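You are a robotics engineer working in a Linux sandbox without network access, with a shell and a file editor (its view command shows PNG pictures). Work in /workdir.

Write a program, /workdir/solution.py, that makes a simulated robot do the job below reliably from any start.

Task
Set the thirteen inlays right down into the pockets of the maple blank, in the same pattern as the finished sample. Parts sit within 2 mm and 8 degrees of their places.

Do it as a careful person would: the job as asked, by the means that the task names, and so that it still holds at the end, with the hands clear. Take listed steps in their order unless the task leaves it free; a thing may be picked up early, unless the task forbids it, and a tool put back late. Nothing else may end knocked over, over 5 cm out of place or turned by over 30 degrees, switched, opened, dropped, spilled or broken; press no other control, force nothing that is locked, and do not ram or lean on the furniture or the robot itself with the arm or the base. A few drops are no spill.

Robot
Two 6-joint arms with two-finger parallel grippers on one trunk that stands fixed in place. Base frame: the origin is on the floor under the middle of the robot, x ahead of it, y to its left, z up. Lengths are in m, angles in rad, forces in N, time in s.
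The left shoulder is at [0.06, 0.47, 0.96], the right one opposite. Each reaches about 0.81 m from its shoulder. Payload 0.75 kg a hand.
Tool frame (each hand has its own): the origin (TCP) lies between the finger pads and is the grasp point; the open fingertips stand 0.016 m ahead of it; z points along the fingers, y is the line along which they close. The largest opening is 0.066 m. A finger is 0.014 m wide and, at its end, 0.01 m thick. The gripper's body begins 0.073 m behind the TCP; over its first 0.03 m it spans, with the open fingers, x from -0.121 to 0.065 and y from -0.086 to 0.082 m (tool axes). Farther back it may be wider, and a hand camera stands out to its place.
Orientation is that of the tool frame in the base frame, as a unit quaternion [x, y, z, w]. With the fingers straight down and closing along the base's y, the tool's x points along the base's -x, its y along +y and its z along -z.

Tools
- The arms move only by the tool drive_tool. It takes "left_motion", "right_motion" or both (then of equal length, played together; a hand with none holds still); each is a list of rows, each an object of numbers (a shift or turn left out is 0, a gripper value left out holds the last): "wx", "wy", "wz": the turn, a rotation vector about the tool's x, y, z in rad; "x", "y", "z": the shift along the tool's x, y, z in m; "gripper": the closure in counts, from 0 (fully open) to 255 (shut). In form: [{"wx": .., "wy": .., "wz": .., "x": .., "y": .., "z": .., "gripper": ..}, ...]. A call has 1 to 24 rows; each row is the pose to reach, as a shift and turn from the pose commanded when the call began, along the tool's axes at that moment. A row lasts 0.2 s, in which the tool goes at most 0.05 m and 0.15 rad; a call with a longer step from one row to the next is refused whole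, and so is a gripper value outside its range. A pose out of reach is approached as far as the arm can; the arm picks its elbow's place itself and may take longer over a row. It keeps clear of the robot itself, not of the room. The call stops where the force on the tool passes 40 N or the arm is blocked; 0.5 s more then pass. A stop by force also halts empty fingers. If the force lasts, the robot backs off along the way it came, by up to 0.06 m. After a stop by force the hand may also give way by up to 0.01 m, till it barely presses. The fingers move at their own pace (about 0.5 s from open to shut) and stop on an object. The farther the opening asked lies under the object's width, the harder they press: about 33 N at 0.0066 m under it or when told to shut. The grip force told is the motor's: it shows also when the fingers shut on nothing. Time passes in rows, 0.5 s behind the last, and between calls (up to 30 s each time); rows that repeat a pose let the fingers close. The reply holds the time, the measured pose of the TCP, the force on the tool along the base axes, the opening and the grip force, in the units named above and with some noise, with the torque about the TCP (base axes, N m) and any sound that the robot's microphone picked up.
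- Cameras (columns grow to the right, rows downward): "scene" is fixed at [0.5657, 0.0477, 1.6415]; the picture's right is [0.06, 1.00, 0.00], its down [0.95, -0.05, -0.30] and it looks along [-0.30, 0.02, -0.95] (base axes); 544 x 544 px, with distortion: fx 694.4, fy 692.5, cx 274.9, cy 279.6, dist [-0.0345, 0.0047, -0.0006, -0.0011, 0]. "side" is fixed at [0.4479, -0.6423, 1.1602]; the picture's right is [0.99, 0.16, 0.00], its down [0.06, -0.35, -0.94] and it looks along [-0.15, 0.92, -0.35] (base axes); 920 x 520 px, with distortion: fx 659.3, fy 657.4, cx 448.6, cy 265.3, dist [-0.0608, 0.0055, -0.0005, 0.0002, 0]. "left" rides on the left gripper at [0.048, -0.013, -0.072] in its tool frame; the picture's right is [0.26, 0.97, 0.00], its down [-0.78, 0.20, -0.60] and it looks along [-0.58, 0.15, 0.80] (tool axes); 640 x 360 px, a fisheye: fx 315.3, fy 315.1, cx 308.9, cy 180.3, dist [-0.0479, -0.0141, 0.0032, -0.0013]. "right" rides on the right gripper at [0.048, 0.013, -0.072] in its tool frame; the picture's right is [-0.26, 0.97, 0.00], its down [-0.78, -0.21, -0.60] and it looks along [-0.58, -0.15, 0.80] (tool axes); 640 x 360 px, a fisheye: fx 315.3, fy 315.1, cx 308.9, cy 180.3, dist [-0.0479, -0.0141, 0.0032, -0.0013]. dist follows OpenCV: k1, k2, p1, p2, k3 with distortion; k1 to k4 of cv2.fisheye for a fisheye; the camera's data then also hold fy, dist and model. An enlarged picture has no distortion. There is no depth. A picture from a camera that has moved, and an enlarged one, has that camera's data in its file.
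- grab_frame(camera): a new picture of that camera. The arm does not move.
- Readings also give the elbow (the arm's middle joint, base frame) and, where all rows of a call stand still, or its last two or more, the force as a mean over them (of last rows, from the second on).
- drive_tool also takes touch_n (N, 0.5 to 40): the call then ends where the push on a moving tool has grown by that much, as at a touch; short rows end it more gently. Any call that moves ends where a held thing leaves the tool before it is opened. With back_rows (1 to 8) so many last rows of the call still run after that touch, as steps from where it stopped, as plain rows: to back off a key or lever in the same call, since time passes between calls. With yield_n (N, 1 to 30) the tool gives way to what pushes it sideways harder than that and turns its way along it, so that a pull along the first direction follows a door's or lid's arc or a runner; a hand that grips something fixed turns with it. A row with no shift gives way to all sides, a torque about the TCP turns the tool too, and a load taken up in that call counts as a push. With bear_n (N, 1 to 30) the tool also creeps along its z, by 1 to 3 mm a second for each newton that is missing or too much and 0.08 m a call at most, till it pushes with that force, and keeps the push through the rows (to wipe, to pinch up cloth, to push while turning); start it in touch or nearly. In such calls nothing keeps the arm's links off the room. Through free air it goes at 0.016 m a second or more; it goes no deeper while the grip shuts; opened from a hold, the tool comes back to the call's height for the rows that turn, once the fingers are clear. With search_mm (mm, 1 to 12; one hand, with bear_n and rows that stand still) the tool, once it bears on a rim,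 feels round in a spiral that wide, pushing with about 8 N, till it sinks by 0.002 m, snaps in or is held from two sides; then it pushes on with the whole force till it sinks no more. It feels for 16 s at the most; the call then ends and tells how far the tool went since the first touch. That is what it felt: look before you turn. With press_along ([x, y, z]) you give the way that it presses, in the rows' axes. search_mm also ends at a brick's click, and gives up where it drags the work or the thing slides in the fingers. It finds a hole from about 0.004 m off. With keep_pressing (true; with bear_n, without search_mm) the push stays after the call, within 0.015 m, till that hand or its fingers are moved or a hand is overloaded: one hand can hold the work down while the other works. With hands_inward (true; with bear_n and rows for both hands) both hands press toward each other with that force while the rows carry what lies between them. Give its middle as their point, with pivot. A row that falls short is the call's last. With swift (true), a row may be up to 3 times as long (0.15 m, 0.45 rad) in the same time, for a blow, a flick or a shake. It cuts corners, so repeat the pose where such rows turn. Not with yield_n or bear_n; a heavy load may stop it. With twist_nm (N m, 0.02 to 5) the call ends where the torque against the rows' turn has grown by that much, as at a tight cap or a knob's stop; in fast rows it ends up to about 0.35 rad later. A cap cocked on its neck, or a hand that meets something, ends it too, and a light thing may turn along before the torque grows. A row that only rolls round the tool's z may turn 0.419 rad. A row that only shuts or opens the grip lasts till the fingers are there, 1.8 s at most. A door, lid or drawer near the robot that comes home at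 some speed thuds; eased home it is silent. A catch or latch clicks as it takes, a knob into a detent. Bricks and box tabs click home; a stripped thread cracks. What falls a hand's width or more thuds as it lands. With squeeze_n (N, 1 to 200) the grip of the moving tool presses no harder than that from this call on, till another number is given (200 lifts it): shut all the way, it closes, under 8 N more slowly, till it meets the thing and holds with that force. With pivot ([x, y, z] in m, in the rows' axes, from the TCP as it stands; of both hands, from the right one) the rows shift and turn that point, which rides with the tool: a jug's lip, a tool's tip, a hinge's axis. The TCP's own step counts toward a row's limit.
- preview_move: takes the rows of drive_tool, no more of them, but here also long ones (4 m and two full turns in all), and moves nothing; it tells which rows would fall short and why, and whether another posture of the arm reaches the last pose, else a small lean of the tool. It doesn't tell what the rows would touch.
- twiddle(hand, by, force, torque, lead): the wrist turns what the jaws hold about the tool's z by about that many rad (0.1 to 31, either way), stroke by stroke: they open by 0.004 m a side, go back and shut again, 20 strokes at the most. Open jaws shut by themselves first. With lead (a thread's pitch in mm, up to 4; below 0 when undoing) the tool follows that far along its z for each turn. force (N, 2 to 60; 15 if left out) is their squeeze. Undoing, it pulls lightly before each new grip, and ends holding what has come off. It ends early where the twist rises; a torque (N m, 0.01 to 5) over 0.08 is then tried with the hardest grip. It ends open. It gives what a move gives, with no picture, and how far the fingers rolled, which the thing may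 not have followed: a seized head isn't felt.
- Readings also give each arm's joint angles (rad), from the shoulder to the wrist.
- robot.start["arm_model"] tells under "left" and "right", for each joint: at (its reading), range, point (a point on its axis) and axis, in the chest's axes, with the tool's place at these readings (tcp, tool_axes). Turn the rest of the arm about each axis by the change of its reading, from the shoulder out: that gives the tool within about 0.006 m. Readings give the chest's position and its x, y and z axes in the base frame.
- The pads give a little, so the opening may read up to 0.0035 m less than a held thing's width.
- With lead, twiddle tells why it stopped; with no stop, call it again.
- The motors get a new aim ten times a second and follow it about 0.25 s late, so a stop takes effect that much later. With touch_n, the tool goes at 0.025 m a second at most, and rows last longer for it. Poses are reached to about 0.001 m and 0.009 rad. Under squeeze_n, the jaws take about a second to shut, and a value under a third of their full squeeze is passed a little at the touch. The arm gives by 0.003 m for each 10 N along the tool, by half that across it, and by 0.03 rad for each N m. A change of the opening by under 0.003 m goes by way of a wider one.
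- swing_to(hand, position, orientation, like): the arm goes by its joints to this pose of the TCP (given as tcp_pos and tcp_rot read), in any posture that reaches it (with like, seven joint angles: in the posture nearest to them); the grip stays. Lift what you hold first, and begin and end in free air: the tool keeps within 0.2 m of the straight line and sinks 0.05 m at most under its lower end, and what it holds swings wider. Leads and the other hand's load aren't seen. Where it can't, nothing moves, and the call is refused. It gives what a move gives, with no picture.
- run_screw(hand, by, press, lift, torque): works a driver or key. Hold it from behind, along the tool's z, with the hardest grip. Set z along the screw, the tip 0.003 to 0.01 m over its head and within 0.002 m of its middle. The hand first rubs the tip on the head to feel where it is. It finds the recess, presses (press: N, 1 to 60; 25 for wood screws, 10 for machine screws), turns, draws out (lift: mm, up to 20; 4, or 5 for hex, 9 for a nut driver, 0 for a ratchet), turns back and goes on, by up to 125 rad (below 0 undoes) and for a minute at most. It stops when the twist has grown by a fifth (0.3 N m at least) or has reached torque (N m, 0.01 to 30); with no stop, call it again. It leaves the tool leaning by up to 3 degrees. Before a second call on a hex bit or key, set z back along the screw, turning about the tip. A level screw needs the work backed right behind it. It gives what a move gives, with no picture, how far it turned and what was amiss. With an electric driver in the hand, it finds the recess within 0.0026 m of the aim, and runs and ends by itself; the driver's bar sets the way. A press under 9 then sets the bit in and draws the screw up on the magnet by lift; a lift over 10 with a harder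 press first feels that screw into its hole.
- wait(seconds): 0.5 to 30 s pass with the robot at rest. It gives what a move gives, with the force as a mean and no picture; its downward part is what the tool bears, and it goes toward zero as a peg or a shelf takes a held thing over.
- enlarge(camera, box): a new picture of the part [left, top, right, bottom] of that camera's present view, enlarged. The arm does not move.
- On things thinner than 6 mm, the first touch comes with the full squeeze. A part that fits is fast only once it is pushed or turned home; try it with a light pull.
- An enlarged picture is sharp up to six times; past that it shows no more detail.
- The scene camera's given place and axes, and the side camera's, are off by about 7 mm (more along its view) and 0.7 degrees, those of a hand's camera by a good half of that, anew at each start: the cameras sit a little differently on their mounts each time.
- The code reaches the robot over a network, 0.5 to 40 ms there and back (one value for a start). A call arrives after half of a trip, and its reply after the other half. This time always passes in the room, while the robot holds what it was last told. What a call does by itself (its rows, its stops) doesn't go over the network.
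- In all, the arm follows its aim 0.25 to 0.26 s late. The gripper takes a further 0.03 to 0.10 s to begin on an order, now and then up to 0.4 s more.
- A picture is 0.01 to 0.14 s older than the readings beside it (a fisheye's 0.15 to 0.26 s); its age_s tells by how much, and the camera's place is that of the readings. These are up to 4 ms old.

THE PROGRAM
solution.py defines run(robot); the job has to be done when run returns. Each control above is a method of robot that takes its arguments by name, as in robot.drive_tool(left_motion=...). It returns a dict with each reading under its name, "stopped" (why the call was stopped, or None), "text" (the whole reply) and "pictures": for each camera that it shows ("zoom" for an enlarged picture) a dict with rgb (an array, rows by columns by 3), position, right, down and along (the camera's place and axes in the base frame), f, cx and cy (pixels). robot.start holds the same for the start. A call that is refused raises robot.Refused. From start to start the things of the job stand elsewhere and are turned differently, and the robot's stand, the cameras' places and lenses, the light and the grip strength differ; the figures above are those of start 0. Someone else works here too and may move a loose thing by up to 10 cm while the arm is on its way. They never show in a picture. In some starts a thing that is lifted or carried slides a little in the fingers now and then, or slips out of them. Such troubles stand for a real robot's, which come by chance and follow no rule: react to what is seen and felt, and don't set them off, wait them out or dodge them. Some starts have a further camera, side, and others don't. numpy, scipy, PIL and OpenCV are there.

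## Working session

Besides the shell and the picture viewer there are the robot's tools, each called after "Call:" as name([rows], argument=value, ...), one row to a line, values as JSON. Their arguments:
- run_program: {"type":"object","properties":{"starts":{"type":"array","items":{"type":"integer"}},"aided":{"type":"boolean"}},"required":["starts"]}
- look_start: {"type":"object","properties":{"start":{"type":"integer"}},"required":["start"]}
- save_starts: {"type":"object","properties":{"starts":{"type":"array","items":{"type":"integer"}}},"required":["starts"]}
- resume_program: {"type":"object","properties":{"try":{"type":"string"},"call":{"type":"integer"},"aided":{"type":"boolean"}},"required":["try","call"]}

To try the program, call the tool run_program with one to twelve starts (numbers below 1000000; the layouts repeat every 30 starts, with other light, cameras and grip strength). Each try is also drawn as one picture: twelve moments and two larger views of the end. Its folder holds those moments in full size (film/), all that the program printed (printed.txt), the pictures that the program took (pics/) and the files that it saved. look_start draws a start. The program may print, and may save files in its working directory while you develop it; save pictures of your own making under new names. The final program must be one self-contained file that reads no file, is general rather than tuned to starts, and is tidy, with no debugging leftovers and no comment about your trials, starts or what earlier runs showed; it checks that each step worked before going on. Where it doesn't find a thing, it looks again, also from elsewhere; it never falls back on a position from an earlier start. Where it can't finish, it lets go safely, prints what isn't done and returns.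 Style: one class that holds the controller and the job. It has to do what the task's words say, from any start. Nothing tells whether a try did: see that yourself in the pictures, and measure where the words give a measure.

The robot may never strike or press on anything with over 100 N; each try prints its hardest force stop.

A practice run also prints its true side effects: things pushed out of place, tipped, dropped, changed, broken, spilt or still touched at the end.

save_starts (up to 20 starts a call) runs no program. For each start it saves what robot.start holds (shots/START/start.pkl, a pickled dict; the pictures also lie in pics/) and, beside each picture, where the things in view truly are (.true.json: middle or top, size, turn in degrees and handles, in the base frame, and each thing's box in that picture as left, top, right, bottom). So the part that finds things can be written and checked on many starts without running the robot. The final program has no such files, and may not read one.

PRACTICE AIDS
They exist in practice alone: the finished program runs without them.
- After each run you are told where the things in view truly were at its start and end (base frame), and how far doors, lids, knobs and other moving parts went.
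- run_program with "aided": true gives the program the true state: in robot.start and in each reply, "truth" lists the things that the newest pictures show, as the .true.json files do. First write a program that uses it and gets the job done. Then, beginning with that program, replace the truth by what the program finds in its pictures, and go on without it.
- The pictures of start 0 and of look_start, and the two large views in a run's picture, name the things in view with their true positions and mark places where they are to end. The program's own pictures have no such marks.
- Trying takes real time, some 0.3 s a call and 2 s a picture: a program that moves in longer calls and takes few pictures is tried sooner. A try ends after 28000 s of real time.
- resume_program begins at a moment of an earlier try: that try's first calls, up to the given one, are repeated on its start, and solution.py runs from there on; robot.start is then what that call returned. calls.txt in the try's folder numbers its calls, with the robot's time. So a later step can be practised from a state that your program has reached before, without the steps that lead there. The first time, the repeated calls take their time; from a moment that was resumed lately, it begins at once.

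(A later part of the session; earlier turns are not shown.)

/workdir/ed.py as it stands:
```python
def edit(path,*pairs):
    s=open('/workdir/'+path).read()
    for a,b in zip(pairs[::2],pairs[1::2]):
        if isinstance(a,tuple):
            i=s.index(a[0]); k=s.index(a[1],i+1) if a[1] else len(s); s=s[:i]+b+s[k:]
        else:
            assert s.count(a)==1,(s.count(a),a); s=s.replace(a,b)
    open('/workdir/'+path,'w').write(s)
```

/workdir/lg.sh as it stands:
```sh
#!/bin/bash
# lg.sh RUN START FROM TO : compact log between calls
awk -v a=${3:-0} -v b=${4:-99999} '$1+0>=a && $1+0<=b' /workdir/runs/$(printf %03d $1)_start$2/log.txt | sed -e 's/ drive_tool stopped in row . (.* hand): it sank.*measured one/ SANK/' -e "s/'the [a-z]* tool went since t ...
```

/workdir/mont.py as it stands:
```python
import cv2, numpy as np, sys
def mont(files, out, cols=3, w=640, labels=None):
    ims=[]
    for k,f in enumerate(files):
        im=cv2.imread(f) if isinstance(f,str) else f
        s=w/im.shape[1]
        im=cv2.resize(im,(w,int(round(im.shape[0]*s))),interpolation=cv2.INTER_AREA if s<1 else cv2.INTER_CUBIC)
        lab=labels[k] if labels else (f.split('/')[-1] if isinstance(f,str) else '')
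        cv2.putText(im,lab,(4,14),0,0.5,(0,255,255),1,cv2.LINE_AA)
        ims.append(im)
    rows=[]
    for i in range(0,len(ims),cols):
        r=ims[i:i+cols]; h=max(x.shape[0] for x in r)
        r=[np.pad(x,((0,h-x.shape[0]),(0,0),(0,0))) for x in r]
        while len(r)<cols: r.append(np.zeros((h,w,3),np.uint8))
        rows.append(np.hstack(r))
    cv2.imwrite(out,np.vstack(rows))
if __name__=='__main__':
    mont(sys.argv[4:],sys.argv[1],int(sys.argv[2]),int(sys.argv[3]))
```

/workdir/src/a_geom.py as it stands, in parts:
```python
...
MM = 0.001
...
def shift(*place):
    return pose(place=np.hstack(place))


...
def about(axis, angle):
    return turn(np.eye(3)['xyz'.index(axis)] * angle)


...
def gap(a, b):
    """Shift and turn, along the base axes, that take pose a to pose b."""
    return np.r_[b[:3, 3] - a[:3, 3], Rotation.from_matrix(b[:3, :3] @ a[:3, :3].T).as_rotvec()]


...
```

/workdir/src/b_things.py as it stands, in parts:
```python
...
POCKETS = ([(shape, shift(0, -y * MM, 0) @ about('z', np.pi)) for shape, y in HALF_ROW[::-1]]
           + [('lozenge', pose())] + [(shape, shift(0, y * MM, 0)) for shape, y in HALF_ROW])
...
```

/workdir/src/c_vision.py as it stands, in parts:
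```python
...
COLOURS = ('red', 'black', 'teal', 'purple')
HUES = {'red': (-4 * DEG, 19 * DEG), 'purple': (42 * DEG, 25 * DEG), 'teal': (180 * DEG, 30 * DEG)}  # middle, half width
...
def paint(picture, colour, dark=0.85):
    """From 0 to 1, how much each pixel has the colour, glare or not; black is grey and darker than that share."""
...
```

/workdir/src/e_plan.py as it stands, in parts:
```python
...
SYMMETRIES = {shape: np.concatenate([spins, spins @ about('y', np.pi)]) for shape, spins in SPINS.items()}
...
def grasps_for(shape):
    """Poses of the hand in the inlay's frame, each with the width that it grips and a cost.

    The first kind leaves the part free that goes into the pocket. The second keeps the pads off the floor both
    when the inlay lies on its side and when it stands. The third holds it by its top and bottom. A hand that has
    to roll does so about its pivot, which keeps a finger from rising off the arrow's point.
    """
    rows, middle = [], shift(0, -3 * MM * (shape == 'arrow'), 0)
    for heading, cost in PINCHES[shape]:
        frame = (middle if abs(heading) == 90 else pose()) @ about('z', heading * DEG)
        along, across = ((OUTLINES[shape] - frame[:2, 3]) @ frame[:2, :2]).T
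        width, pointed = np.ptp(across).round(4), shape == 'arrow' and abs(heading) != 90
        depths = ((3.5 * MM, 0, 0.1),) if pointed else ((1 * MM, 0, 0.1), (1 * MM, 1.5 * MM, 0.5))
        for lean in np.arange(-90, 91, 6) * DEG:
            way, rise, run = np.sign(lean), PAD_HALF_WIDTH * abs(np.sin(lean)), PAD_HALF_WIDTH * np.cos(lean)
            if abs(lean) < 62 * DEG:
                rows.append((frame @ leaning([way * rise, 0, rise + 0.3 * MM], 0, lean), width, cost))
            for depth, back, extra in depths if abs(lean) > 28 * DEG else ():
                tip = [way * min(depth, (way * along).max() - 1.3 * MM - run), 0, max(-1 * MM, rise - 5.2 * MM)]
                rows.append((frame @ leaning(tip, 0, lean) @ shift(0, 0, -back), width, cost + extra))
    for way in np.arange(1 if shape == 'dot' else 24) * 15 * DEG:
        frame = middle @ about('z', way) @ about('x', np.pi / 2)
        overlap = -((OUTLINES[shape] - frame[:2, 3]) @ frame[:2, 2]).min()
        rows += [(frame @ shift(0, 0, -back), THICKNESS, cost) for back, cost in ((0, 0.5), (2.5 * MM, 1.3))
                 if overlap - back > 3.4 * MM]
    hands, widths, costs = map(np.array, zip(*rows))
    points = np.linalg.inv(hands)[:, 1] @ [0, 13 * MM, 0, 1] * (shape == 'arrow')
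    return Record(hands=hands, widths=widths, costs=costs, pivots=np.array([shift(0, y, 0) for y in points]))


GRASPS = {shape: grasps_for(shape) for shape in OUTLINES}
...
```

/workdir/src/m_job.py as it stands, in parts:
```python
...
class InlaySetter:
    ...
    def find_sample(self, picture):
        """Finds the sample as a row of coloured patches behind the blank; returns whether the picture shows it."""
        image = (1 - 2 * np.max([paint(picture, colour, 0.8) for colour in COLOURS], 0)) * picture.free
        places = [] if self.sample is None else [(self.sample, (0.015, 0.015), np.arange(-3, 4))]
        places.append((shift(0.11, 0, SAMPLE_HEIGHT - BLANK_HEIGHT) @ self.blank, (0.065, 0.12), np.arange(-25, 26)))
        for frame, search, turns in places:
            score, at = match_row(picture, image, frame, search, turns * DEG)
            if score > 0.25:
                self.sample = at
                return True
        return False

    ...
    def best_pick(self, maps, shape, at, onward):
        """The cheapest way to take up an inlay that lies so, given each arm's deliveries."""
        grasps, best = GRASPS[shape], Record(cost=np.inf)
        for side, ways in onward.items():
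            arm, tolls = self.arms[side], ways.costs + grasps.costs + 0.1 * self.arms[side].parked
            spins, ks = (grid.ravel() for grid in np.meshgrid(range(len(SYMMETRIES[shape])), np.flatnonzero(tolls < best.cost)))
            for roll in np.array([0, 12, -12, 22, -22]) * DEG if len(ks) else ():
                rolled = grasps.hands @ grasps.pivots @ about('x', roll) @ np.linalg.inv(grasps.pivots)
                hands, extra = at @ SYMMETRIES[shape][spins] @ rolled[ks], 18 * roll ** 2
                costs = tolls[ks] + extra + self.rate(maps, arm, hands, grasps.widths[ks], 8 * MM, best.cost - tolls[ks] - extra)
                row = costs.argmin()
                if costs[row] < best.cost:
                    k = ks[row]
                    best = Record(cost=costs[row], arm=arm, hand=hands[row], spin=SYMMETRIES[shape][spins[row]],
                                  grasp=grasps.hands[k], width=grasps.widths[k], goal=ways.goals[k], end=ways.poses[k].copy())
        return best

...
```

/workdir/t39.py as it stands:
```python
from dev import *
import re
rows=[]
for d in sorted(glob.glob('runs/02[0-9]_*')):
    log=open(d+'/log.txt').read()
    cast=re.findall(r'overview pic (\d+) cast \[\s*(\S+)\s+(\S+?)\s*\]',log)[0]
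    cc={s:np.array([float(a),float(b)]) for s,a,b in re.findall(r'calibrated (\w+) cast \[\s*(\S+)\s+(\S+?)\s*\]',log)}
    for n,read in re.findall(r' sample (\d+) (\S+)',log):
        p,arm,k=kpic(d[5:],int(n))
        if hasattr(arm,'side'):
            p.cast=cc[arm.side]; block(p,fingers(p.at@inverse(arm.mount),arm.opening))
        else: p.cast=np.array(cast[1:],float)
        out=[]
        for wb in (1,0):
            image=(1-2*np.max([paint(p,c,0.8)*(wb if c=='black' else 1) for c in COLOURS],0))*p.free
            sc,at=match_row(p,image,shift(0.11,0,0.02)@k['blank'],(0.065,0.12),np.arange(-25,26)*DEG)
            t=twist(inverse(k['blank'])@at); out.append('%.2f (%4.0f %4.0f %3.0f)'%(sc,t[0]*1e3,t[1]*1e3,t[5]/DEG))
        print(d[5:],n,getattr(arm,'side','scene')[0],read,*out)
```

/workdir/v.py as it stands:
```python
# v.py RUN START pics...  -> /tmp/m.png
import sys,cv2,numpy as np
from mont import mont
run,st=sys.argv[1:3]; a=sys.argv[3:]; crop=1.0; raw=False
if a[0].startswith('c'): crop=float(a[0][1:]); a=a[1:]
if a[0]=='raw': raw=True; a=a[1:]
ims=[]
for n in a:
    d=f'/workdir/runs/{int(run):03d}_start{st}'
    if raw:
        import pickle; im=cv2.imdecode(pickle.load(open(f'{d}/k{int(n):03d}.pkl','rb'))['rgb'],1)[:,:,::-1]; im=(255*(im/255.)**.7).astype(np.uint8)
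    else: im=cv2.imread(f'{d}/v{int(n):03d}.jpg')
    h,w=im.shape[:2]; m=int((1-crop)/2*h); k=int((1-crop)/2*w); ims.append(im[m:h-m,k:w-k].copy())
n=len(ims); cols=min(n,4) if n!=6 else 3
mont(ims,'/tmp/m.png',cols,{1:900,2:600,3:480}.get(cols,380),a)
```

```bash
cd /workdir; sed -i "s/runs\/02\[0-9\]_\*/runs\/02[1-9]_*/" t39.py; python3 t39.py 2>&1 | sed 's/_start/ /'
```

```text
021 153 13 s ????????????? 0.19 (  93   79  -8) 0.16 (  73   30  17)
021 153 14 r rbtpbrtrbp??? 0.55 ( 103   76 -11) 0.47 ( 101   75 -11)
021 153 15 l rbtpbrtrbptbr 0.63 (  98   79 -10) 0.52 (  98   79 -10)
021 154 13 s ?????rtrbptbr 0.58 ( 112   21   5) 0.48 ( 112   21   5)
021 154 14 r rbtpbrtrbptbr 0.42 ( 108   18   6) 0.36 ( 108   18   6)
021 156 13 s ????????bptbr 0.36 ( 112  -19   1) 0.28 ( 112  -19   1)
021 156 14 r rbtpbrtrbptbr 0.63 ( 109  -19   2) 0.53 ( 110  -19   1)
021 157 13 s rbtp????????? 0.31 (  69   32  -1) 0.25 (  69   32  -1)
021 157 14 r rbtpbr??????? 0.42 (  68   30  -1) 0.34 (  68   30  -1)
021 157 15 l rbtpbrtrbptbr 0.74 (  68   32   0) 0.61 (  68   32   0)
021 158 13 s ???pbrtrbptbr 0.68 ( 107  -22  -2) 0.55 ( 107  -24  -2)
021 158 14 r rbtpbrtrbptbr 0.66 ( 105  -24  -2) 0.53 ( 105  -24  -2)
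021 160 13 s rbtpb???????? 0.38 (  90   27   0) 0.29 (  88   28   1)
021 160 14 r rbtpbrtrbptbr 0.71 (  82   27  -1) 0.58 (  82   27  -1)
021 164 13 s rbtpbrtrbptbr 0.89 ( 121   -2  11) 0.72 ( 121   -2  11)
021 165 13 s rbtpbrtrbptb? 0.82 ( 104   42  -6) 0.67 ( 104   42  -6)
021 165 14 l rbtpbrtrbptbr 0.57 ( 106   42  -6) 0.46 ( 106   42  -6)
021 170 13 s ????????????? 0.16 (  52   58  24) 0.16 (  52   58  24)
021 170 14 r rbtpbr?????b? 0.49 ( 108    2   7) 0.39 ( 108    2   7)
021 170 15 l rbtpbrtrbptbr 0.53 ( 105    6   6) 0.46 ( 105    6   6)
021 172 13 s rbtpbrtrb???? 0.62 ( 127   42   4) 0.49 ( 127   42   4)
021 172 14 l rbtpbrtrbptbr 0.65 ( 122   41   5) 0.52 ( 122   41   5)
021 174 13 s rbtpbr??????? 0.46 ( 139  -15  -4) 0.38 ( 139  -15  -4)
021 174 14 r rbtpbrtrbptbr 0.51 ( 137  -12  -5) 0.40 ( 137  -12  -5)
021 177 13 s ?????????ptbr 0.32 ( 120   58   0) 0.25 ( 120   58   0)
021 177 14 r rbtpbrtrbptbr 0.66 ( 122   58   0) 0.55 ( 121   56   1)
022 180 13 s ????brtrbptbr 0.65 (  97   47  -6) 0.51 (  97   47  -6)
022 180 14 l rbtpbrtrbptbr 0.59 (  95   49  -6) 0.47 (  95   49  -6)
022 184 13 s rbtpbrtrbptbr 0.88 ( 108   20   5) 0.72 ( 108   20   5)
022 187 13 s rbtpbrt?????? 0.48 (  70   29  -1) 0.39 (  70   30   0)
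022 187 14 l rbtpbrtrbptbr 0.67 (  68   31  -1) 0.52 (  68   31  -1)
022 188 13 s rbtpbrtrbptbr 0.89 ( 107  -22  -2) 0.71 ( 107  -22  -2)
022 190 13 s ??bbbbbbbbbbb 0.48 (  48  -13   0) 0.36 (  88   27   0)
022 190 14 r rbtpbbbbbbbbb 0.38 (  84   27   0) 0.30 (  84   27   0)
022 194 13 s ???????rbptbr 0.37 ( 119   -3  11) 0.28 ( 119   -3  11)
022 194 14 r rbtpbrtrbptbr 0.62 ( 119   -5  11) 0.49 ( 119   -5  11)
022 195 13 s ????????????? 0.21 ( 106   40  -5) 0.17 ( 100   42  -3)
022 195 14 r rbtpbrtrbptb? 0.70 ( 107   40  -7) 0.55 ( 107   40  -7)
022 195 15 l rbtpbrtrbptbr 0.63 ( 108   40  -6) 0.50 ( 106   42  -6)
022 198 13 s rbtpbrtrbptbr 0.87 (  94   89  -4) 0.71 (  94   89  -4)
022 200 13 s ???????rbptbr 0.40 ( 108    2   6) 0.31 ( 108    2   6)
022 200 14 r rbtpbrtrbptbr 0.56 ( 108    4   7) 0.46 ( 108    4   7)
022 202 13 s ????????????? 0.15 (  92   34  22) 0.15 (  80   70  23)
022 202 14 r rbtpbrtrbptb? 0.58 ( 125   41   4) 0.45 ( 125   41   4)
022 202 15 l rbtpbrtrbptbr 0.61 ( 122   43   5) 0.49 ( 122   43   5)
022 204 13 s ????????????? 0.15 (  99   33 -20) 0.16 (  55  -82 -20)
022 204 14 r rbtpbr??bptbr 0.58 ( 137  -15  -5) 0.45 ( 137  -15  -6)
022 204 15 r rbtpbrtrbptbr 0.49 ( 137  -14  -4) 0.38 ( 137  -13  -6)
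022 207 13 s ????????????? 0.16 (  78   20  -6) 0.16 (  78   20  -6)
022 207 14 r rbtpbrtrb???? 0.52 ( 124   59   0) 0.42 ( 124   59   0)
022 207 15 r rbtpbrtrbptbr 0.44 ( 110   57   0) 0.36 ( 110   57   0)
```

```bash
cd /workdir; PYTHONPATH=. python3 - <<'EOF'
from ed import edit
edit('src/m_job.py', """        image = (1 - 2 * np.max([paint(picture, colour, 0.8) for colour in COLOURS], 0)) * picture.free
""", """        image = (1 - 2 * np.max([paint(picture, colour) for colour in HUES], 0)) * picture.free
""", """            if score > 0.25:
                self.sample = at
                return True
""", """            if score > 0.23:
                if not self.earlier and self.sample is not None and np.abs(gap(self.sample, at)[:2]).max() > 16 * MM:
                    self.colours = [None] * len(POCKETS)
                self.sample = at
                return True
""", "Finds the sample as a row of coloured patches", "Finds the sample as a row of bright-coloured patches")
EOF
./lg.sh 22 204 225 262 | grep -v 'blank pic' | cut -c1-170; echo; ./lg.sh 22 204 440 530 | grep -v 'blank pic' | cut -c1-170
```

```text
 226 497 held pic 61 True s0.79 c1.00 n52 first [-0.7 0.2 0.6 |0.1 0.5 0.6] o6.6
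 226 497 off (0.5 2.4 21.3) tilt 10.3
 228 500 held pic 62 True s0.77 c1.00 n52 first [-0.0 -0.0 -0.0 |-0.0 0.0 -0.3] o6.6
 228 500 off (-0.4 1.8 12.7) tilt 14.9
 229 505 ENTER bar 8 right sl50 tilt13 wend9 down30 pull5 aim (-1.5 0.0 0.0) F [-14. -1. 6.]
 230 505 RESULT (-0.4 1.4 1.1) tilt 8.8
 231 506 fingers 20.0 -> 19.8 hand (616.8 -16.1 796.2)
 234 511 HOME 8 pic 64 s0.94 c1.00 n34 [-0.0 0.3 0.0 |-0.0 -0.3 0.2]
 234 511 plan 0 red arrow (561.1 17.9 746.9) t90 y6 s0.91 cost 7.5 right w26 slant 38>40 roll 10 rest (515.5 -37.2 754.8) t14
 234 511 plan 4 black bar (637.9 -219.8 746.5) t0 y90 s0.76 cost inf
 234 511 plan 9 purple diamond (448.1 38.7 747.5) t90 y99 s0.70 cost 5.8 right w15 slant 26>38 roll 14 rest (495.2 32.7 757.7) t28
 236 520 found pic 65 purple diamond (444.8 38.6 747.5) t90 y-82 s0.91
 236 520 plan 9 purple diamond (444.8 38.6 747.5) t90 y-82 s0.91 cost 5.8 right w15 slant 26>38 roll 14 rest (495.2 32.7 757.7) t28
 238 527 track pic 66 s0.81 c1.00 n93 [0.3 0.9 -0.2 |0.1 0.1 0.3] z 747.3
 241 530 track pic 67 s0.81 c1.00 n93 [0.4 -0.2 -0.0 |0.0 0.0 -0.4] z 747.3
 242 531 fingers 0.0 -> 14.4 hand (443.4 42.3 750.4)
 244 534 ! drive_tool stopped in row 5 (right hand): the held thing left the tool; the commanded pose is now the measured one []
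 244 534 MISHAP the right arm stopped: stopped in row 5 (right hand): the held thing left the tool; the commanded pose is now the measured one
 253 539 overview pic 68 cast [ 0.0182 -0.0201]
 253 539 found pic 68 purple diamond (448.9 75.9 747.5) t90 y-140 s0.91
 253 539 found pic 68 red arrow (561.1 17.9 746.9) t90 y-174 s0.91
 253 539 found pic 68 purple diamond (468.7 -165.0 753.5) t0 y145 s0.86
 253 539 found pic 68 teal lozenge (480.5 -51.8 753.5) t0 y-171 s0.80
 253 539 found pic 68 red dot (511.6 -5.0 753.5) t0 y170 s0.91
 253 539 found pic 68 black bar (418.8 -243.6 746.5) t0 y91 s0.65
 253 539 found pic 68 red dot (538.6 -165.4 753.5) t0 y175 s0.90
 253 539 found pic 68 black dot (480.5 -103.3 753.5) t0 y170 s0.90
 253 539 survey 8 lacking set()
 253 539 plan 0 red arrow (561.1 17.9 746.9) t90 y-174 s0.91 cost 7.0 right w26 slant 42>34 roll -0 rest (510.7 -82.2 754.8) t14
 253 539 plan 4 black bar (418.8 -243.6 746.5) t0 y91 s0.65 cost 0.5 right w8 slant 30>30 roll -0 seat
 256 558 found pic 69 black bar (418.5 -244.6 746.5) t0 y90 s0.75
 256 558 plan 4 black bar (418.5 -244.6 746.5) t0 y90 s0.75 cost 0.4 right w8 slant 30>30 roll 0 seat
 260 571 track pic 70 s0.90 c0.12 n75 [0.7 1.4 -0.2 |-0.0 0.0 -0.1] z 746.3

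 440 954 fingers 27.1 -> 26.8 hand (612.2 4.0 794.5)
 444 962 HOME 9 pic 129 s0.93 c1.00 n56 [-0.2 0.0 -0.2 |-0.2 -0.7 -0.4]
 444 962 plan 0 red arrow (561.1 17.9 746.9) t90 y-174 s0.91 cost 7.1 right w26 slant 42>34 roll -0 rest (490.5 -47.3 754.8) t14
 449 975 found pic 130 red arrow (558.9 18.3 746.9) t90 y-35 s0.90
 449 975 plan 0 red arrow (558.9 18.3 746.9) t90 y-35 s0.90 cost 7.0 right w26 slant 38>40 roll 10 rest (490.5 -47.3 754.8) t14
 451 981 track pic 131 s0.84 c1.00 n101 [-1.2 0.7 -0.2 |0.0 0.0 -0.1] z 746.7
 456 987 track pic 132 s0.78 c1.00 n99 [0.5 -0.6 -0.1 |-0.0 0.0 0.2] z 746.5
 457 988 fingers 0.0 -> 0.0 hand (552.9 23.4 748.2)
 458 989 fingers 37.0 -> 37.2 hand (552.6 22.9 747.8)
 458 989 MISHAP the fingers did not close on the red arrow as they should
 467 995 overview pic 133 cast [ 0.0182 -0.0201]
 467 995 found pic 133 red arrow (568.6 26.4 748.5) t82 y-131 s0.72
 467 995 found pic 133 black dot (482.4 -104.7 753.5) t0 y170 s0.89
 467 995 survey 2 lacking set()
 467 995 plan 0 red arrow (568.6 26.4 748.5) t82 y-131 s0.72 cost 6.3 right w26 slant 46>36 roll -4 rest (515.6 -52.2 753.5) t0
 470 1007 found pic 134 red arrow (565.1 25.0 746.9) t90 y-38 s0.95
 470 1007 plan 0 red arrow (565.1 25.0 746.9) t90 y-38 s0.95 cost 7.8 right w26 slant 43>34 roll 9 rest (515.6 -52.2 754.8) t14
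 472 1014 track pic 135 s0.89 c1.00 n100 [4.1 3.9 0.3 |-0.0 0.0 0.2] z 747.2
 479 1024 track pic 136 s0.85 c1.00 n98 [-3.2 -3.1 -1.3 |-0.0 -0.0 -0.1] z 746.0
 481 1026 track pic 137 s0.82 c1.00 n97 [2.1 2.1 0.2 |-0.0 0.0 -0.5] z 746.1
 483 1027 track pic 138 s0.84 c1.00 n98 [-0.7 -0.4 -0.1 |-0.0 -0.0 0.0] z 746.0
 484 1028 fingers 0.0 -> 24.5 hand (567.3 27.3 746.9)
 485 1030 ! drive_tool stopped in row 3 (right hand): the held thing left the tool; the commanded pose is now the measured one []
 485 1030 MISHAP the right arm stopped: stopped in row 3 (right hand): the held thing left the tool; the commanded pose is now the measured one
 494 1035 overview pic 139 cast [ 0.0182 -0.0201]
 494 1035 found pic 139 red arrow (573.7 37.5 747.2) t89 y-166 s0.93
 494 1035 found pic 139 black dot (482.6 -103.7 747.6) t13 y-149 s0.71
 494 1035 survey 2 lacking {('red', 'arrow')}
 494 1035 plan 0 red arrow (573.7 37.5 747.2) t89 y-166 s0.93 cost 6.3 left w26 slant 49>42 roll 1 rest (515.3 -2.2 753.5) t0
 497 1047 found pic 140 red arrow (574.0 37.5 746.9) t90 y-38 s0.88
 497 1047 plan 0 red arrow (574.0 37.5 746.9) t90 y-38 s0.88 cost 7.3 left w26 slant 48>42 roll 0 rest (515.3 -2.2 753.5) t0
 500 1057 track pic 141 s0.76 c1.00 n97 [0.2 -0.9 0.3 |0.0 0.1 1.6] z 747.2
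 505 1063 track pic 142 s0.83 c1.00 n97 [-1.0 0.2 -0.1 |-0.0 -0.0 -0.1] z 747.1
 506 1064 fingers 0.0 -> 25.0 hand (574.3 35.6 746.9)
 511 1079 held pic 143 True s0.80 c1.00 n95 first [-0.3 -0.1 0.2 |0.4 0.3 -0.9] o25.0
 515 1084 fingers 38.0 -> 37.6 hand (517.0 -2.6 753.5)
 520 1098 found pic 144 red arrow (516.2 -1.0 753.5) t0 y162 s0.91
 520 1098 plan 0 red arrow (516.2 -1.0 753.5) t0 y162 s0.91 cost 0.6 right w14 slant 30>30 roll -0 seat
 525 1109 track pic 145 s0.87 c1.00 n94 [-3.3 -3.1 -0.6 |-0.0 0.0 0.2] z 752.9
```

```bash
cd /workdir; cat picks.py; python3 picks.py 02 FAIL | cut -c1-190; echo; python3 picks.py 02 't[2-9][0-9] ' | grep -v FAIL | cut -c1-150
```

```text
# picks.py RUNGLOB [regex] : each pick with its plan and result
import glob,re,sys,collections
rows=[]
for d in sorted(glob.glob('runs/'+sys.argv[1]+'*')):
    try: L=open(d+'/log.txt').read().split('\n')
    except: continue
    plan=None
    for i,l in enumerate(L):
        if ' plan ' in l and 'cost inf' not in l: plan=l
        if 'fingers 0.0' in l or ('left the tool' in l and 'MISHAP' in l):
            nxt=[x for x in L[i+1:i+8] if 'MISHAP' in x or 'held pic' in x][:1]
            res='FAIL '+(l if 'MISHAP' in l else nxt[0]).split('MISHAP')[1][:45] if 'MISHAP' in l or nxt and 'MISHAP' in nxt[0] else 'ok'
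            w=plan.split(); rows.append('%s %s %s %s'%(d[5:].replace('_start',' '),l.split()[0],re.sub(r' s\d\.\d\d','',' '.join(w[4:])).split(' rest')[0].split(' seat')[0],' '.join(l.split()[5:6]+l.split()[-1:]) if 'fingers 0' in l else '')+' '+res)
sel=[r for r in rows if re.search(sys.argv[2] if len(sys.argv)>2 else 'FAIL',r)]
print(len(rows),'picks'); print('\n'.join(sel))
568 picks
020 122 648 black dot (428.3 37.1 753.5) t0 y17 cost 0.2 left w12 slant 24>24 roll 0 0.0 759.5) FAIL  the fingers did not close on the black dot a
020 127 391 teal lozenge (421.9 -15.9 746.5) t0 y-149 cost 1.9 right w25 slant 38>36 roll 10 20.1 752.3) FAIL  the fingers did not close on the teal lozeng
020 128 418 teal bar (528.4 -3.8 753.5) t0 y100 cost 2.6 left w8 slant 48>48 roll -0  FAIL  the left arm stopped: stopped in row 3 (left
020 128 594 teal bar (603.3 35.4 794.5) t0 y-0 cost 2.1 left w8 slant 54>54 roll 0  FAIL  the left arm stopped: stopped in row 8 (left
020 134 433 teal bar (561.8 -47.0 748.1) t10 y79 cost 3.7 right w22 slant 39>27 roll -1 0.2 753.1) FAIL  the fingers did not close on the teal bar as
020 144 74 red arrow (558.0 17.0 746.9) t90 y-84 cost 8.2 right w26 slant 38>40 roll 10 0.0 747.2) FAIL  the fingers did not close on the red arrow a
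021 153 357 red dot (516.5 81.2 753.5) t0 y150 cost 0.7 left w12 slant 36>36 roll 0 10.9 758.5) FAIL  the left arm stopped: stopped in row 10 (lef
021 153 361 red dot (516.5 81.2 753.5) t0 y150 cost 0.7 left w12 slant 36>36 roll 0  FAIL  the left arm stopped: stopped in row 10 (lef
021 154 227 black bar (385.9 204.8 753.5) t0 y-169 cost 0.0 left w8 slant 6>6 roll 0 7.0 753.8) FAIL  the left arm stopped: stopped in row 13 (lef
021 154 229 black bar (385.9 204.8 753.5) t0 y-169 cost 0.0 left w8 slant 6>6 roll 0  FAIL  the left arm stopped: stopped in row 13 (lef
021 156 136 red dot (438.4 -95.0 753.5) t0 y-159 cost 0.4 right w12 slant 30>30 roll -0 10.9 757.3) FAIL  the right arm stopped: stopped in row 18 (ri
021 156 138 red dot (438.4 -95.0 753.5) t0 y-159 cost 0.4 right w12 slant 30>30 roll -0  FAIL  the right arm stopped: stopped in row 18 (ri
021 172 85 black dot (458.0 -16.0 753.5) t0 y168 cost 0.6 right w12 slant 30>30 roll 0  FAIL  the right arm stopped: stopped in row 8 (rig
021 174 393 red arrow (558.3 18.1 746.9) t90 y-83 cost 8.3 right w26 slant 38>40 roll 10  FAIL  the right arm stopped: stopped in row 1 (rig
021 174 394 red arrow (558.3 18.1 746.9) t90 y-83 cost 8.3 right w26 slant 38>40 roll 10  FAIL  the right arm stopped: stopped in row 1 (rig
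021 174 418 red arrow (571.7 29.0 746.9) t90 y170 cost 11.5 left w26 slant 49>42 roll -8 16.4 748.6) FAIL  the fingers did not close on the red arrow a
021 177 359 red arrow (480.2 82.7 746.9) t90 y-123 cost 6.5 left w26 slant 6>56 roll -0 21.8 747.7) FAIL  the fingers did not close on the red arrow a
022 187 101 black dot (440.1 -76.0 746.0) t90 y94 cost 3.0 right w12 slant 24>38 roll 5 0.0 746.0) FAIL  the fingers did not close on the black dot a
022 187 149 black dot (450.3 -82.8 746.0) t90 y-175 cost 3.8 right w12 slant 21>44 roll -10  FAIL  the right arm stopped: stopped in row 1 (rig
022 204 242 purple diamond (444.8 38.6 747.5) t90 y-82 cost 5.8 right w15 slant 26>38 roll 14 14.4 750.4) FAIL  the right arm stopped: stopped in row 5 (rig
022 204 244 purple diamond (444.8 38.6 747.5) t90 y-82 cost 5.8 right w15 slant 26>38 roll 14  FAIL  the right arm stopped: stopped in row 5 (rig
022 204 457 red arrow (558.9 18.3 746.9) t90 y-35 cost 7.0 right w26 slant 38>40 roll 10 0.0 748.2) FAIL  the fingers did not close on the red arrow a
022 204 484 red arrow (565.1 25.0 746.9) t90 y-38 cost 7.8 right w26 slant 43>34 roll 9 24.5 746.9) FAIL  the right arm stopped: stopped in row 3 (rig
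022 204 485 red arrow (565.1 25.0 746.9) t90 y-38 cost 7.8 right w26 slant 43>34 roll 9  FAIL  the right arm stopped: stopped in row 3 (rig
022 207 390 black dot (439.3 -61.6 753.5) t0 y151 cost 0.8 left w12 slant 36>36 roll -0 11.1 758.8) FAIL  the left arm stopped: stopped in row 10 (lef
022 207 392 black dot (439.3 -61.6 753.5) t0 y151 cost 0.8 left w12 slant 36>36 roll -0  FAIL  the left arm stopped: stopped in row 10 (lef

568 picks
020 122 55 red arrow (498.4 53.0 750.8) t25 y-94 cost 1.8 left w14 slant 11>36 roll 3 13.1 751.4) ok
020 122 381 teal lozenge (403.9 -20.4 751.7) t30 y46 cost 1.5 left w25 slant 15>36 roll 13 24.1 753.8) ok
020 124 573 teal lozenge (351.7 34.9 750.3) t21 y-125 cost 0.3 left w22 slant 15>24 roll 13 21.3 752.7) ok
020 126 616 purple diamond (363.7 -65.4 747.5) t90 y85 cost 4.6 left w15 slant 26>52 roll 14 14.2 750.4) ok
020 127 169 black dot (444.6 -76.3 746.0) t90 y-87 cost 3.0 right w12 slant 36>40 roll -5 11.0 746.5) ok
020 128 730 red dot (605.7 -32.3 794.5) t29 y161 cost 2.1 right w12 slant 38>42 roll 19 10.9 797.5) ok
020 130 217 black bar (427.4 -134.0 751.0) t30 y-178 cost 2.3 right w8 slant 26>54 roll 9 6.9 752.4) ok
020 130 382 teal lozenge (429.7 27.5 750.4) t21 y40 cost 1.6 left w25 slant 51>30 roll 0 23.6 757.1) ok
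020 134 457 purple diamond (441.0 169.6 747.5) t90 y-100 cost 5.9 left w13 slant 13>13 roll -0 11.9 748.2) ok
020 134 473 purple diamond (512.7 51.9 754.5) t90 y139 cost 4.1 left w15 slant 21>44 roll 13 13.8 755.7) ok
020 135 322 black dot (338.6 112.0 746.0) t90 y-90 cost 2.8 left w12 slant 36>40 roll -5 10.7 745.6) ok
020 135 447 teal bar (442.0 -52.0 743.9) t90 y-106 cost 5.1 right w22 slant 6>6 roll 0 20.9 742.0) ok
020 135 465 teal bar (381.7 -34.9 750.9) t90 y14 cost 2.6 right w22 slant 42>39 roll -0 21.0 753.4) ok
020 135 583 purple diamond (334.2 -53.6 747.7) t90 y99 cost 4.4 right w15 slant 23>44 roll -17 14.6 748.0) ok
020 135 652 black bar (333.4 195.3 749.8) t21 y8 cost 0.4 left w8 slant 3>24 roll -1 7.1 749.8) ok
020 135 743 purple diamond (330.9 158.3 747.5) t90 y-96 cost 4.2 left w15 slant 26>38 roll 14 15.0 748.0) ok
020 140 621 red dot (455.1 40.3 746.0) t90 y-90 cost 4.2 left w12 slant 48>42 roll -5 10.6 747.6) ok
020 140 685 purple diamond (346.5 -103.1 747.5) t90 y81 cost 4.3 left w15 slant 26>38 roll -13 14.5 751.3) ok
020 147 646 red arrow (479.8 82.1 746.9) t90 y65 cost 6.0 left w26 slant 18>44 roll 0 24.8 743.5) ok
020 147 718 black dot (413.9 -180.9 746.0) t90 y-89 cost 3.3 right w12 slant 24>52 roll 5 11.0 743.8) ok
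021 154 309 red arrow (460.0 204.4 747.0) t89 y2 cost 3.7 left w26 slant 43>34 roll 0 25.1 747.4) ok
021 156 268 purple diamond (362.7 -65.7 747.5) t90 y85 cost 4.3 left w15 slant 26>52 roll 14 14.0 746.9) ok
021 158 270 teal bar (611.0 -157.2 792.4) t60 y0 cost 1.9 right w22 slant 24>36 roll 0 20.9 789.8) ok
021 158 462 red arrow (535.3 108.0 746.9) t90 y165 cost 7.2 left w13 slant 15>15 roll 0 11.8 745.8) ok
021 158 494 red arrow (503.5 49.6 753.9) t90 y-122 cost 5.2 left w26 slant 30>60 roll 0 25.0 749.2) ok
021 160 367 red arrow (591.9 -104.8 795.9) t33 y176 cost 2.3 right w14 slant 39>42 roll 23 12.7 799.2) ok
021 160 467 teal lozenge (430.6 28.1 750.3) t20 y39 cost 1.8 left w25 slant 50>30 roll 0 23.9 754.3) ok
021 160 605 black bar (595.9 -15.7 791.9) t90 y10 cost 9.9 left w22 slant 49>33 roll -8 21.1 795.0) ok
021 164 258 purple diamond (442.3 168.5 747.5) t90 y-101 cost 4.8 left w15 slant 17>50 roll -13 14.4 747.8) ok
021 164 341 teal bar (558.6 -47.6 743.9) t90 y-99 cost 4.1 right w22 slant 48>33 roll 0 21.0 747.1) ok
021 165 174 teal bar (442.5 -52.4 743.9) t90 y-106 cost 6.4 right w22 slant 12>12 roll 0 20.8 744.4) ok
021 165 194 teal bar (402.6 -13.0 750.9) t90 y14 cost 2.7 right w22 slant 42>39 roll 0 20.9 753.3) ok
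021 165 260 purple diamond (334.5 -52.2 747.5) t90 y-81 cost 4.2 right w15 slant 26>38 roll -14 13.9 747.8) ok
021 165 344 purple diamond (330.8 158.0 747.5) t90 y84 cost 4.1 left w15 slant 26>38 roll 13 14.3 748.8) ok
021 170 239 red dot (455.8 42.6 746.0) t90 y-90 cost 4.2 left w12 slant 36>40 roll -5 11.1 747.1) ok
021 170 384 purple diamond (346.9 -101.7 747.5) t90 y80 cost 4.2 left w15 slant 26>38 roll -14 14.3 748.7) ok
021 172 222 black bar (435.5 -151.5 750.3) t25 y-128 cost 4.3 right w8 slant 25>43 roll 14 6.9 750.5) ok
021 174 325 purple diamond (447.1 39.8 747.5) t90 y98 cost 5.6 left w15 slant 26>52 roll -14 14.5 748.0) ok
021 177 96 black dot (414.5 -181.7 746.0) t90 y-89 cost 2.6 right w12 slant 24>52 roll 5 10.7 745.0) ok
021 177 378 red arrow (480.9 81.2 746.9) t90 y-132 cost 6.2 left w26 slant 12>50 roll -0 24.9 746.0) ok
022 180 100 teal bar (499.7 -39.3 751.6) t38 y33 cost 1.0 right w8 slant 17>42 roll 16 7.0 752.5) ok
022 180 389 red arrow (505.8 222.4 747.0) t90 y96 cost 3.5 left w26 slant 36>40 roll 0 24.8 745.1) ok
022 184 349 red arrow (460.7 203.4 746.9) t90 y-174 cost 4.0 left w26 slant 36>40 roll 0 24.7 745.7) ok
022 187 468 black dot (458.6 -81.6 746.0) t90 y7 cost 4.3 right w12 slant 8>56 roll 5 11.1 745.7) ok
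022 188 481 red arrow (534.6 109.2 746.9) t90 y-150 cost 8.7 left w13 slant 15>15 roll 0 11.9 747.1) ok
022 188 502 red arrow (536.0 48.2 753.9) t90 y-174 cost 6.7 right w26 slant 36>40 roll -0 25.0 753.0) ok
022 194 143 purple diamond (441.7 168.9 747.5) t90 y80 cost 4.9 left w15 slant 17>50 roll -13 14.2 747.3) ok
022 194 304 teal bar (560.0 -46.4 743.9) t90 y-98 cost 4.6 right w22 slant 48>33 roll 0 21.0 747.1) ok
022 195 161 black bar (333.8 197.7 749.7) t20 y-172 cost 0.3 left w8 slant 4>24 roll -1 7.0 750.4) ok
022 195 245 black dot (336.4 113.0 746.0) t90 y91 cost 2.7 left w12 slant 36>40 roll 5 10.9 745.6) ok
022 195 325 purple diamond (331.5 159.7 747.5) t90 y84 cost 4.1 left w15 slant 26>38 roll 14 14.2 746.8) ok
022 195 373 teal bar (443.3 -51.9 743.9) t90 y74 cost 5.2 right w22 slant 6>6 roll -0 21.0 742.6) ok
022 195 390 teal bar (395.6 -37.9 750.9) t90 y14 cost 2.7 right w22 slant 42>39 roll -0 20.7 752.4) ok
022 195 471 purple diamond (335.2 -51.8 747.5) t90 y100 cost 4.2 right w15 slant 26>38 roll -14 14.2 747.9) ok
022 198 375 red arrow (393.1 126.8 746.9) t90 y-62 cost 4.0 left w26 slant 30>46 roll 0 25.1 744.2) ok
022 200 219 red dot (456.5 44.8 746.0) t90 y88 cost 3.2 left w12 slant 25>52 roll -5 10.9 744.6) ok
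022 200 361 purple diamond (348.6 -100.7 747.5) t90 y81 cost 4.2 left w15 slant 26>38 roll -13 14.1 749.9) ok
022 204 409 purple diamond (447.8 76.2 747.5) t90 y-140 cost 5.7 left w15 slant 21>44 roll 13 14.1 748.6) ok
022 204 506 red arrow (574.0 37.5 746.9) t90 y-38 cost 7.3 left w26 slant 48>42 roll 0 25.0 746.9) ok
022 207 95 black dot (413.1 -182.1 746.0) t90 y91 cost 3.0 right w12 slant 36>40 roll 5 11.2 747.6) ok
022 207 348 red arrow (478.8 82.1 746.9) t90 y-117 cost 5.9 left w26 slant 12>50 roll -0 25.0 742.1) ok
```

```bash
cd /workdir; PYTHONPATH=. python3 - <<'EOF'
from ed import edit
edit('src/e_plan.py', """ A hand that has
    to roll does so about its pivot, which keeps a finger from rising off the arrow's point.
""", """ Rolling the
    hand off a grasp has a price, which is high where a finger could rise off the arrow's point.
""", """    points = np.linalg.inv(hands)[:, 1] @ [0, 13 * MM, 0, 1] * (shape == 'arrow')
    return Record(hands=hands, widths=widths, costs=costs, pivots=np.array([shift(0, y, 0) for y in points]))
""", """    return Record(hands=hands, widths=widths, costs=costs,
                  roll_prices=np.where((widths > 20 * MM) & (shape == 'arrow'), 200, 18))
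""")
edit('src/m_job.py', """                rolled = grasps.hands @ grasps.pivots @ about('x', roll) @ np.linalg.inv(grasps.pivots)
                hands, extra = at @ SYMMETRIES[shape][spins] @ rolled[ks], 18 * roll ** 2
""", """                hands = at @ SYMMETRIES[shape][spins] @ grasps.hands[ks] @ about('x', roll)
                extra = grasps.roll_prices[ks] * roll ** 2
""")
EOF
./lg.sh 22 187 90 165 | grep -v 'blank pic' | grep -v 'found pic \(13\|3[0-9]\) \(red\|teal\|purple\)' | cut -c1-170
```

```text
 91 188 HOME 2 pic 28 s0.95 c1.00 n41 [0.0 0.2 0.3 |-1.3 -1.3 -0.2]
 91 188 plan 1 black dot (441.9 -75.3 746.0) t90 y93 s0.87 cost 3.0 right w12 slant 25>38 roll 5 rest (491.2 -76.4 755.4) t28
 93 193 found pic 29 black dot (440.1 -76.0 746.0) t90 y94 s0.83
 93 193 plan 1 black dot (440.1 -76.0 746.0) t90 y94 s0.83 cost 3.0 right w12 slant 24>38 roll 5 rest (491.2 -76.4 755.4) t28
 95 198 track pic 30 s0.69 c1.00 n54 [2.6 2.1 0.1 |-0.0 0.0 0.1] z 746.0
 100 205 track pic 31 s0.65 c1.00 n52 [-0.7 -0.0 -0.2 |-0.0 0.0 -0.3] z 745.9
 101 206 fingers 0.0 -> 0.0 hand (439.6 -72.4 746.0)
 102 207 fingers 26.0 -> 26.0 hand (440.0 -72.6 746.2)
 102 207 MISHAP the fingers did not close on the black dot as they should
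 111 212 overview pic 32 cast [0.0117 0.0143]
 111 212 found pic 32 black bar (431.4 -221.9 746.5) t0 y109 s0.95
 111 212 found pic 32 black bar (427.3 170.2 746.5) t0 y175 s0.92
 111 212 found pic 32 black dot (450.3 -86.1 746.0) t90 y-172 s0.74
 111 212 found pic 32 black dot (491.8 39.3 753.5) t0 y171 s0.87
 111 212 survey 11 lacking set()
 111 212 plan 1 black dot (450.3 -86.1 746.0) t90 y-172 s0.74 cost 4.1 right w12 slant 21>44 roll 10 rest (491.2 -76.4 755.4) t28
 111 212 plan 4 black bar (431.4 -221.9 746.5) t0 y109 s0.95 cost 0.8 right w8 slant 36>36 roll -0 seat
 114 234 found pic 33 black bar (434.1 -221.2 746.5) t0 y109 s0.87
 114 234 plan 4 black bar (434.1 -221.2 746.5) t0 y109 s0.87 cost 0.7 right w8 slant 36>36 roll 0 seat
 118 248 track pic 34 s0.84 c0.38 n76 [-0.5 2.2 -0.3 |0.0 0.1 0.2] z 746.3
 123 254 track pic 35 s0.84 c0.38 n76 [0.4 0.4 -0.0 |0.0 -0.1 0.1] z 746.2
 124 256 fingers 0.0 -> 6.8 hand (432.5 -215.6 750.6)
 129 271 held pic 36 True s0.82 c1.00 n45 first [-0.7 0.1 0.1 |0.0 0.0 0.5] o6.8
 129 271 off (-3.5 2.3 13.6) tilt 1.3
 131 274 held pic 37 True s0.85 c1.00 n45 first [-0.0 -0.0 0.0 |0.0 0.1 -0.4] o6.8
 131 274 off (2.5 1.6 17.7) tilt 19.9
 133 276 held pic 38 True s0.78 c1.00 n45 first [0.4 -0.1 -0.6 |-0.1 -0.0 -0.2] o6.8
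 133 276 off (0.3 0.5 15.1) tilt 19.2
 134 282 ENTER bar 4 right sl36 tilt13 wend0 down32 pull7 aim (-1.5 -0.0 0.0) F [-11. -1. 5.]
 135 282 RESULT (-0.6 0.7 0.5) tilt 0.5
 136 283 fingers 20.0 -> 19.9 hand (605.0 -68.3 790.5)
 140 294 HOME 4 pic 40 s0.91 c1.00 n44 [-0.1 -0.1 -0.2 |0.5 -0.1 -0.4]
 140 294 plan 1 black dot (450.3 -86.1 746.0) t90 y-172 s0.74 cost 3.9 right w12 slant 21>44 roll 10 rest (491.2 -76.4 755.4) t28
 142 302 found pic 41 black dot (450.3 -82.8 746.0) t90 y-175 s0.80
 142 302 plan 1 black dot (450.3 -82.8 746.0) t90 y-175 s0.80 cost 3.8 right w12 slant 21>44 roll -10 rest (491.2 -76.4 755.4) t28
 145 313 track pic 42 s0.74 c1.00 n55 [3.4 -2.2 -0.1 |-0.0 -0.0 1.3] z 745.9
 148 316 track pic 43 s0.65 c1.00 n53 [0.5 -1.7 -0.3 |-0.0 -0.0 0.3] z 745.6
 149 318 ! drive_tool stopped in row 1 (right hand): the held thing left the tool; the commanded pose is now the measured one []
 149 318 MISHAP the right arm stopped: stopped in row 1 (right hand): the held thing left the tool; the commanded pose is now the measured one
 158 324 overview pic 44 cast [0.0117 0.0143]
 158 324 found pic 44 teal lozenge (419.1 -13.9 746.5) t0 y-147 s0.79
 158 324 found pic 44 purple diamond (483.5 -126.7 753.5) t0 y10 s0.90
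 158 324 found pic 44 black bar (427.3 170.2 746.5) t0 y175 s0.92
 158 324 found pic 44 purple diamond (418.0 64.0 746.5) t0 y-136 s0.77
 158 324 found pic 44 red dot (527.9 -153.0 753.5) t0 y170 s0.89
 158 324 found pic 44 red arrow (526.5 109.7 753.5) t0 y-176 s0.86
 158 324 found pic 44 red dot (527.2 4.4 753.5) t0 y70 s0.87
 158 324 found pic 44 teal bar (526.9 -47.6 753.5) t0 y-101 s0.78
 158 324 found pic 44 black dot (457.9 -83.0 746.0) t90 y9 s0.69
 158 324 found pic 44 black dot (496.7 39.8 753.5) t0 y171 s0.86
 158 324 survey 10 lacking {('black', 'dot')}
 158 324 plan 1 black dot (457.9 -83.0 746.0) t90 y9 s0.69 cost 4.5 right w12 slant 8>56 roll -5 rest (496.2 -76.5 755.4) t28
 158 324 plan 3 purple diamond (483.5 -126.7 753.5) t0 y10 s0.90 cost 0.5 right w15 slant 24>24 roll -0 seat
 161 342 found pic 45 purple diamond (484.4 -126.0 753.5) t0 y10 s0.95
 161 342 plan 3 purple diamond (484.4 -126.0 753.5) t0 y10 s0.95 cost 0.4 right w15 slant 24>24 roll -0 seat
 163 348 track pic 46 s0.87 c1.00 n90 [-0.1 -0.9 -0.1 |0.0 -0.1 -0.1] z 753.4
```

```bash
cd /workdir; python3 v.py 22 187 29 30 31 41 42 43
```

```text
(no output)
```

View /tmp/m.png

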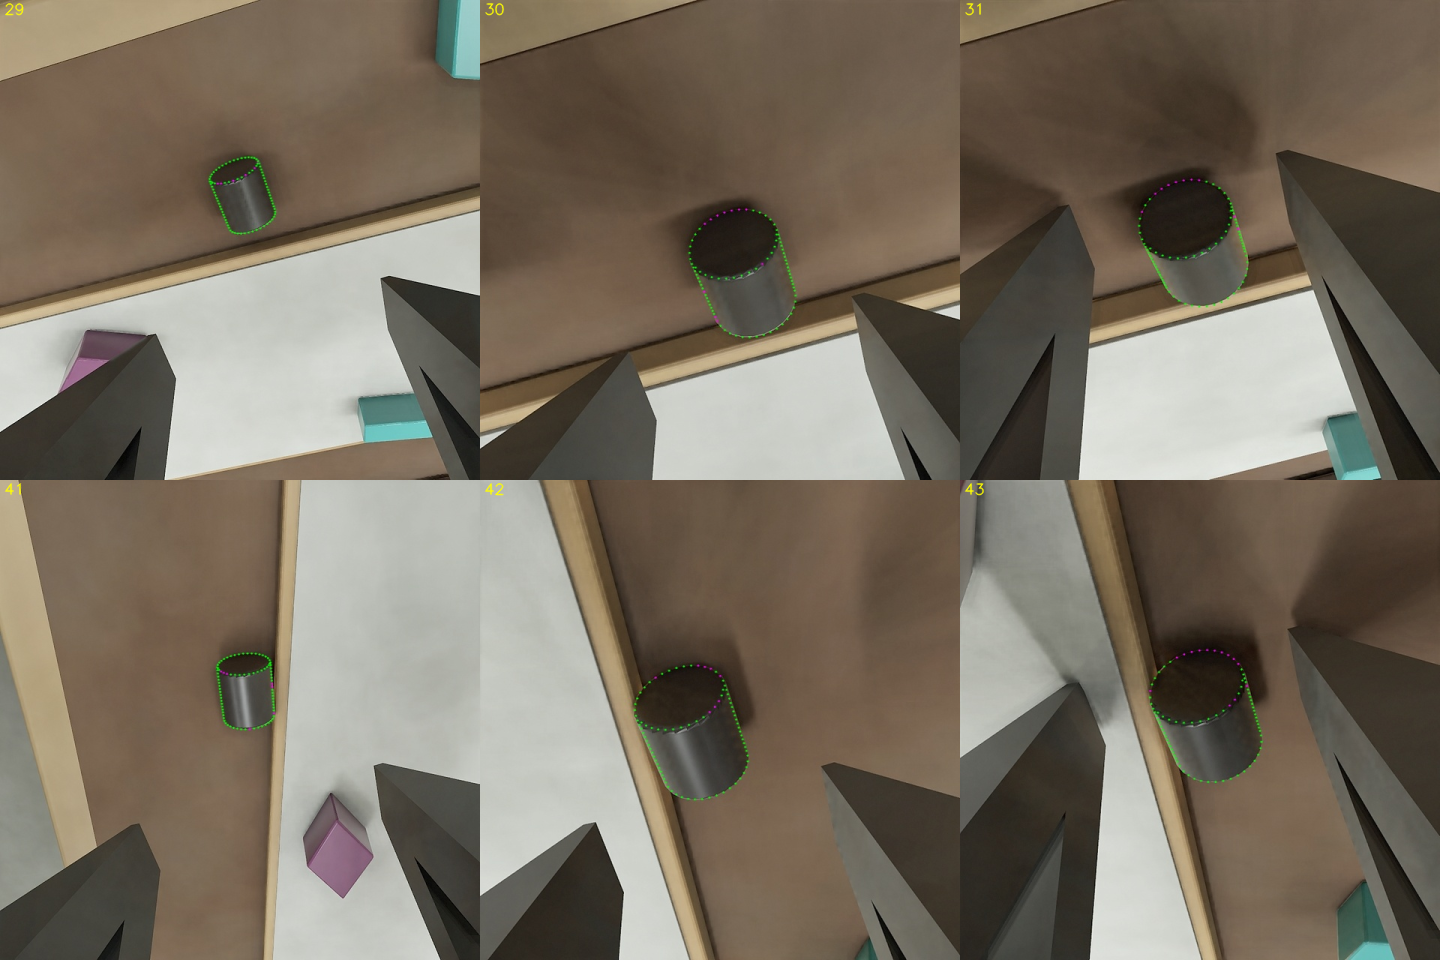

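```bash
cd /workdir; cat drops.py; python3 drops.py | cut -c1-200 | tail -40
```

```text
from dev import *
for f in sorted(glob.glob('runs/0[12]*/calls.pkl')):
    if f<'runs/016': continue
    C=[]; h=open(f,'rb')
    while True:
        try: C.append(pickle.load(h))
        except EOFError: break
    for a,c in zip(C,C[1:]):
        if c.get('stopped') and 'left the tool' in c['stopped']:
            t=[x for x in C if x['n']<c['n'] and 'set_fingers' in x['who']] or [c]
            print(f[5:17],c['n'],c['who'][:3],c['side'],c['stopped'][11:17],'of',len(c['rows']),'from',(a['hand'][:3,3]*1e3).round(),'at',(c['hand'][:3,3]*1e3).round(),'o%.1f'%(a['o']*1e3),'sl%.0f'%(slant(c['hand'])/DEG),'since grip %.1f'%(c['t']-t[-1]['t']))
019_start38/ 1104 ['call', 'work_in', 'work_in'] left row 3  of 22 from [613.  48. 806.] at [614.  48. 803.] o11.0 sl38 since grip 12.2
020_start128 418 ['call', 'insert', 'fill'] left row 3  of 8 from [611.  34. 804.] at [615.  34. 816.] o7.0 sl49 since grip 93.3
020_start128 594 ['call', 'travel', 'set_down'] left row 8  of 12 from [615.  36. 823.] at [516.  43. 819.] o6.6 sl46 since grip 18.8
021_start153 361 ['call', 'travel', 'insert'] left row 10 of 24 from [578.  72. 832.] at [590.  72. 832.] o10.8 sl29 since grip 14.8
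021_start154 229 ['call', 'travel', 'insert'] left row 13 of 14 from [383. 208. 764.] at [503.  79. 808.] o7.0 sl5 since grip 4.5
021_start156 138 ['call', 'travel', 'insert'] right row 18 of 24 from [441. -97. 767.] at [452. -77. 845.] o10.9 sl18 since grip 5.8
021_start172 85 ['call', 'enter', 'insert'] right row 8  of 11 from [608. -77. 815.] at [607. -82. 809.] o10.8 sl45 since grip 11.2
021_start174 393 ['call', 'set_fingers', 'pick'] right row 1  of 1 from [557.  20. 747.] at [558.  22. 748.] o37.1 sl38 since grip 36.9
021_start174 394 ['call', 'withdraw', 'free_hands'] right row 1  of 6 from [558.  22. 748.] at [558.  22. 748.] o0.0 sl38 since grip 0.7
022_start187 149 ['call', 'set_fingers', 'pick'] right row 1  of 1 from [453. -87. 746.] at [459. -86. 752.] o26.2 sl21 since grip 35.6
022_start204 244 ['call', 'travel', 'set_down'] right row 5  of 24 from [441.  38. 756.] at [443.  37. 831.] o13.6 sl30 since grip 3.0
022_start204 485 ['call', 'withdraw', 'pick'] right row 3  of 3 from [567.  27. 747.] at [566.  25. 745.] o24.5 sl43 since grip 1.3
022_start207 392 ['call', 'travel', 'insert'] left row 10 of 12 from [441. -66. 766.] at [557.  -7. 818.] o11.1 sl36 since grip 3.7
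```

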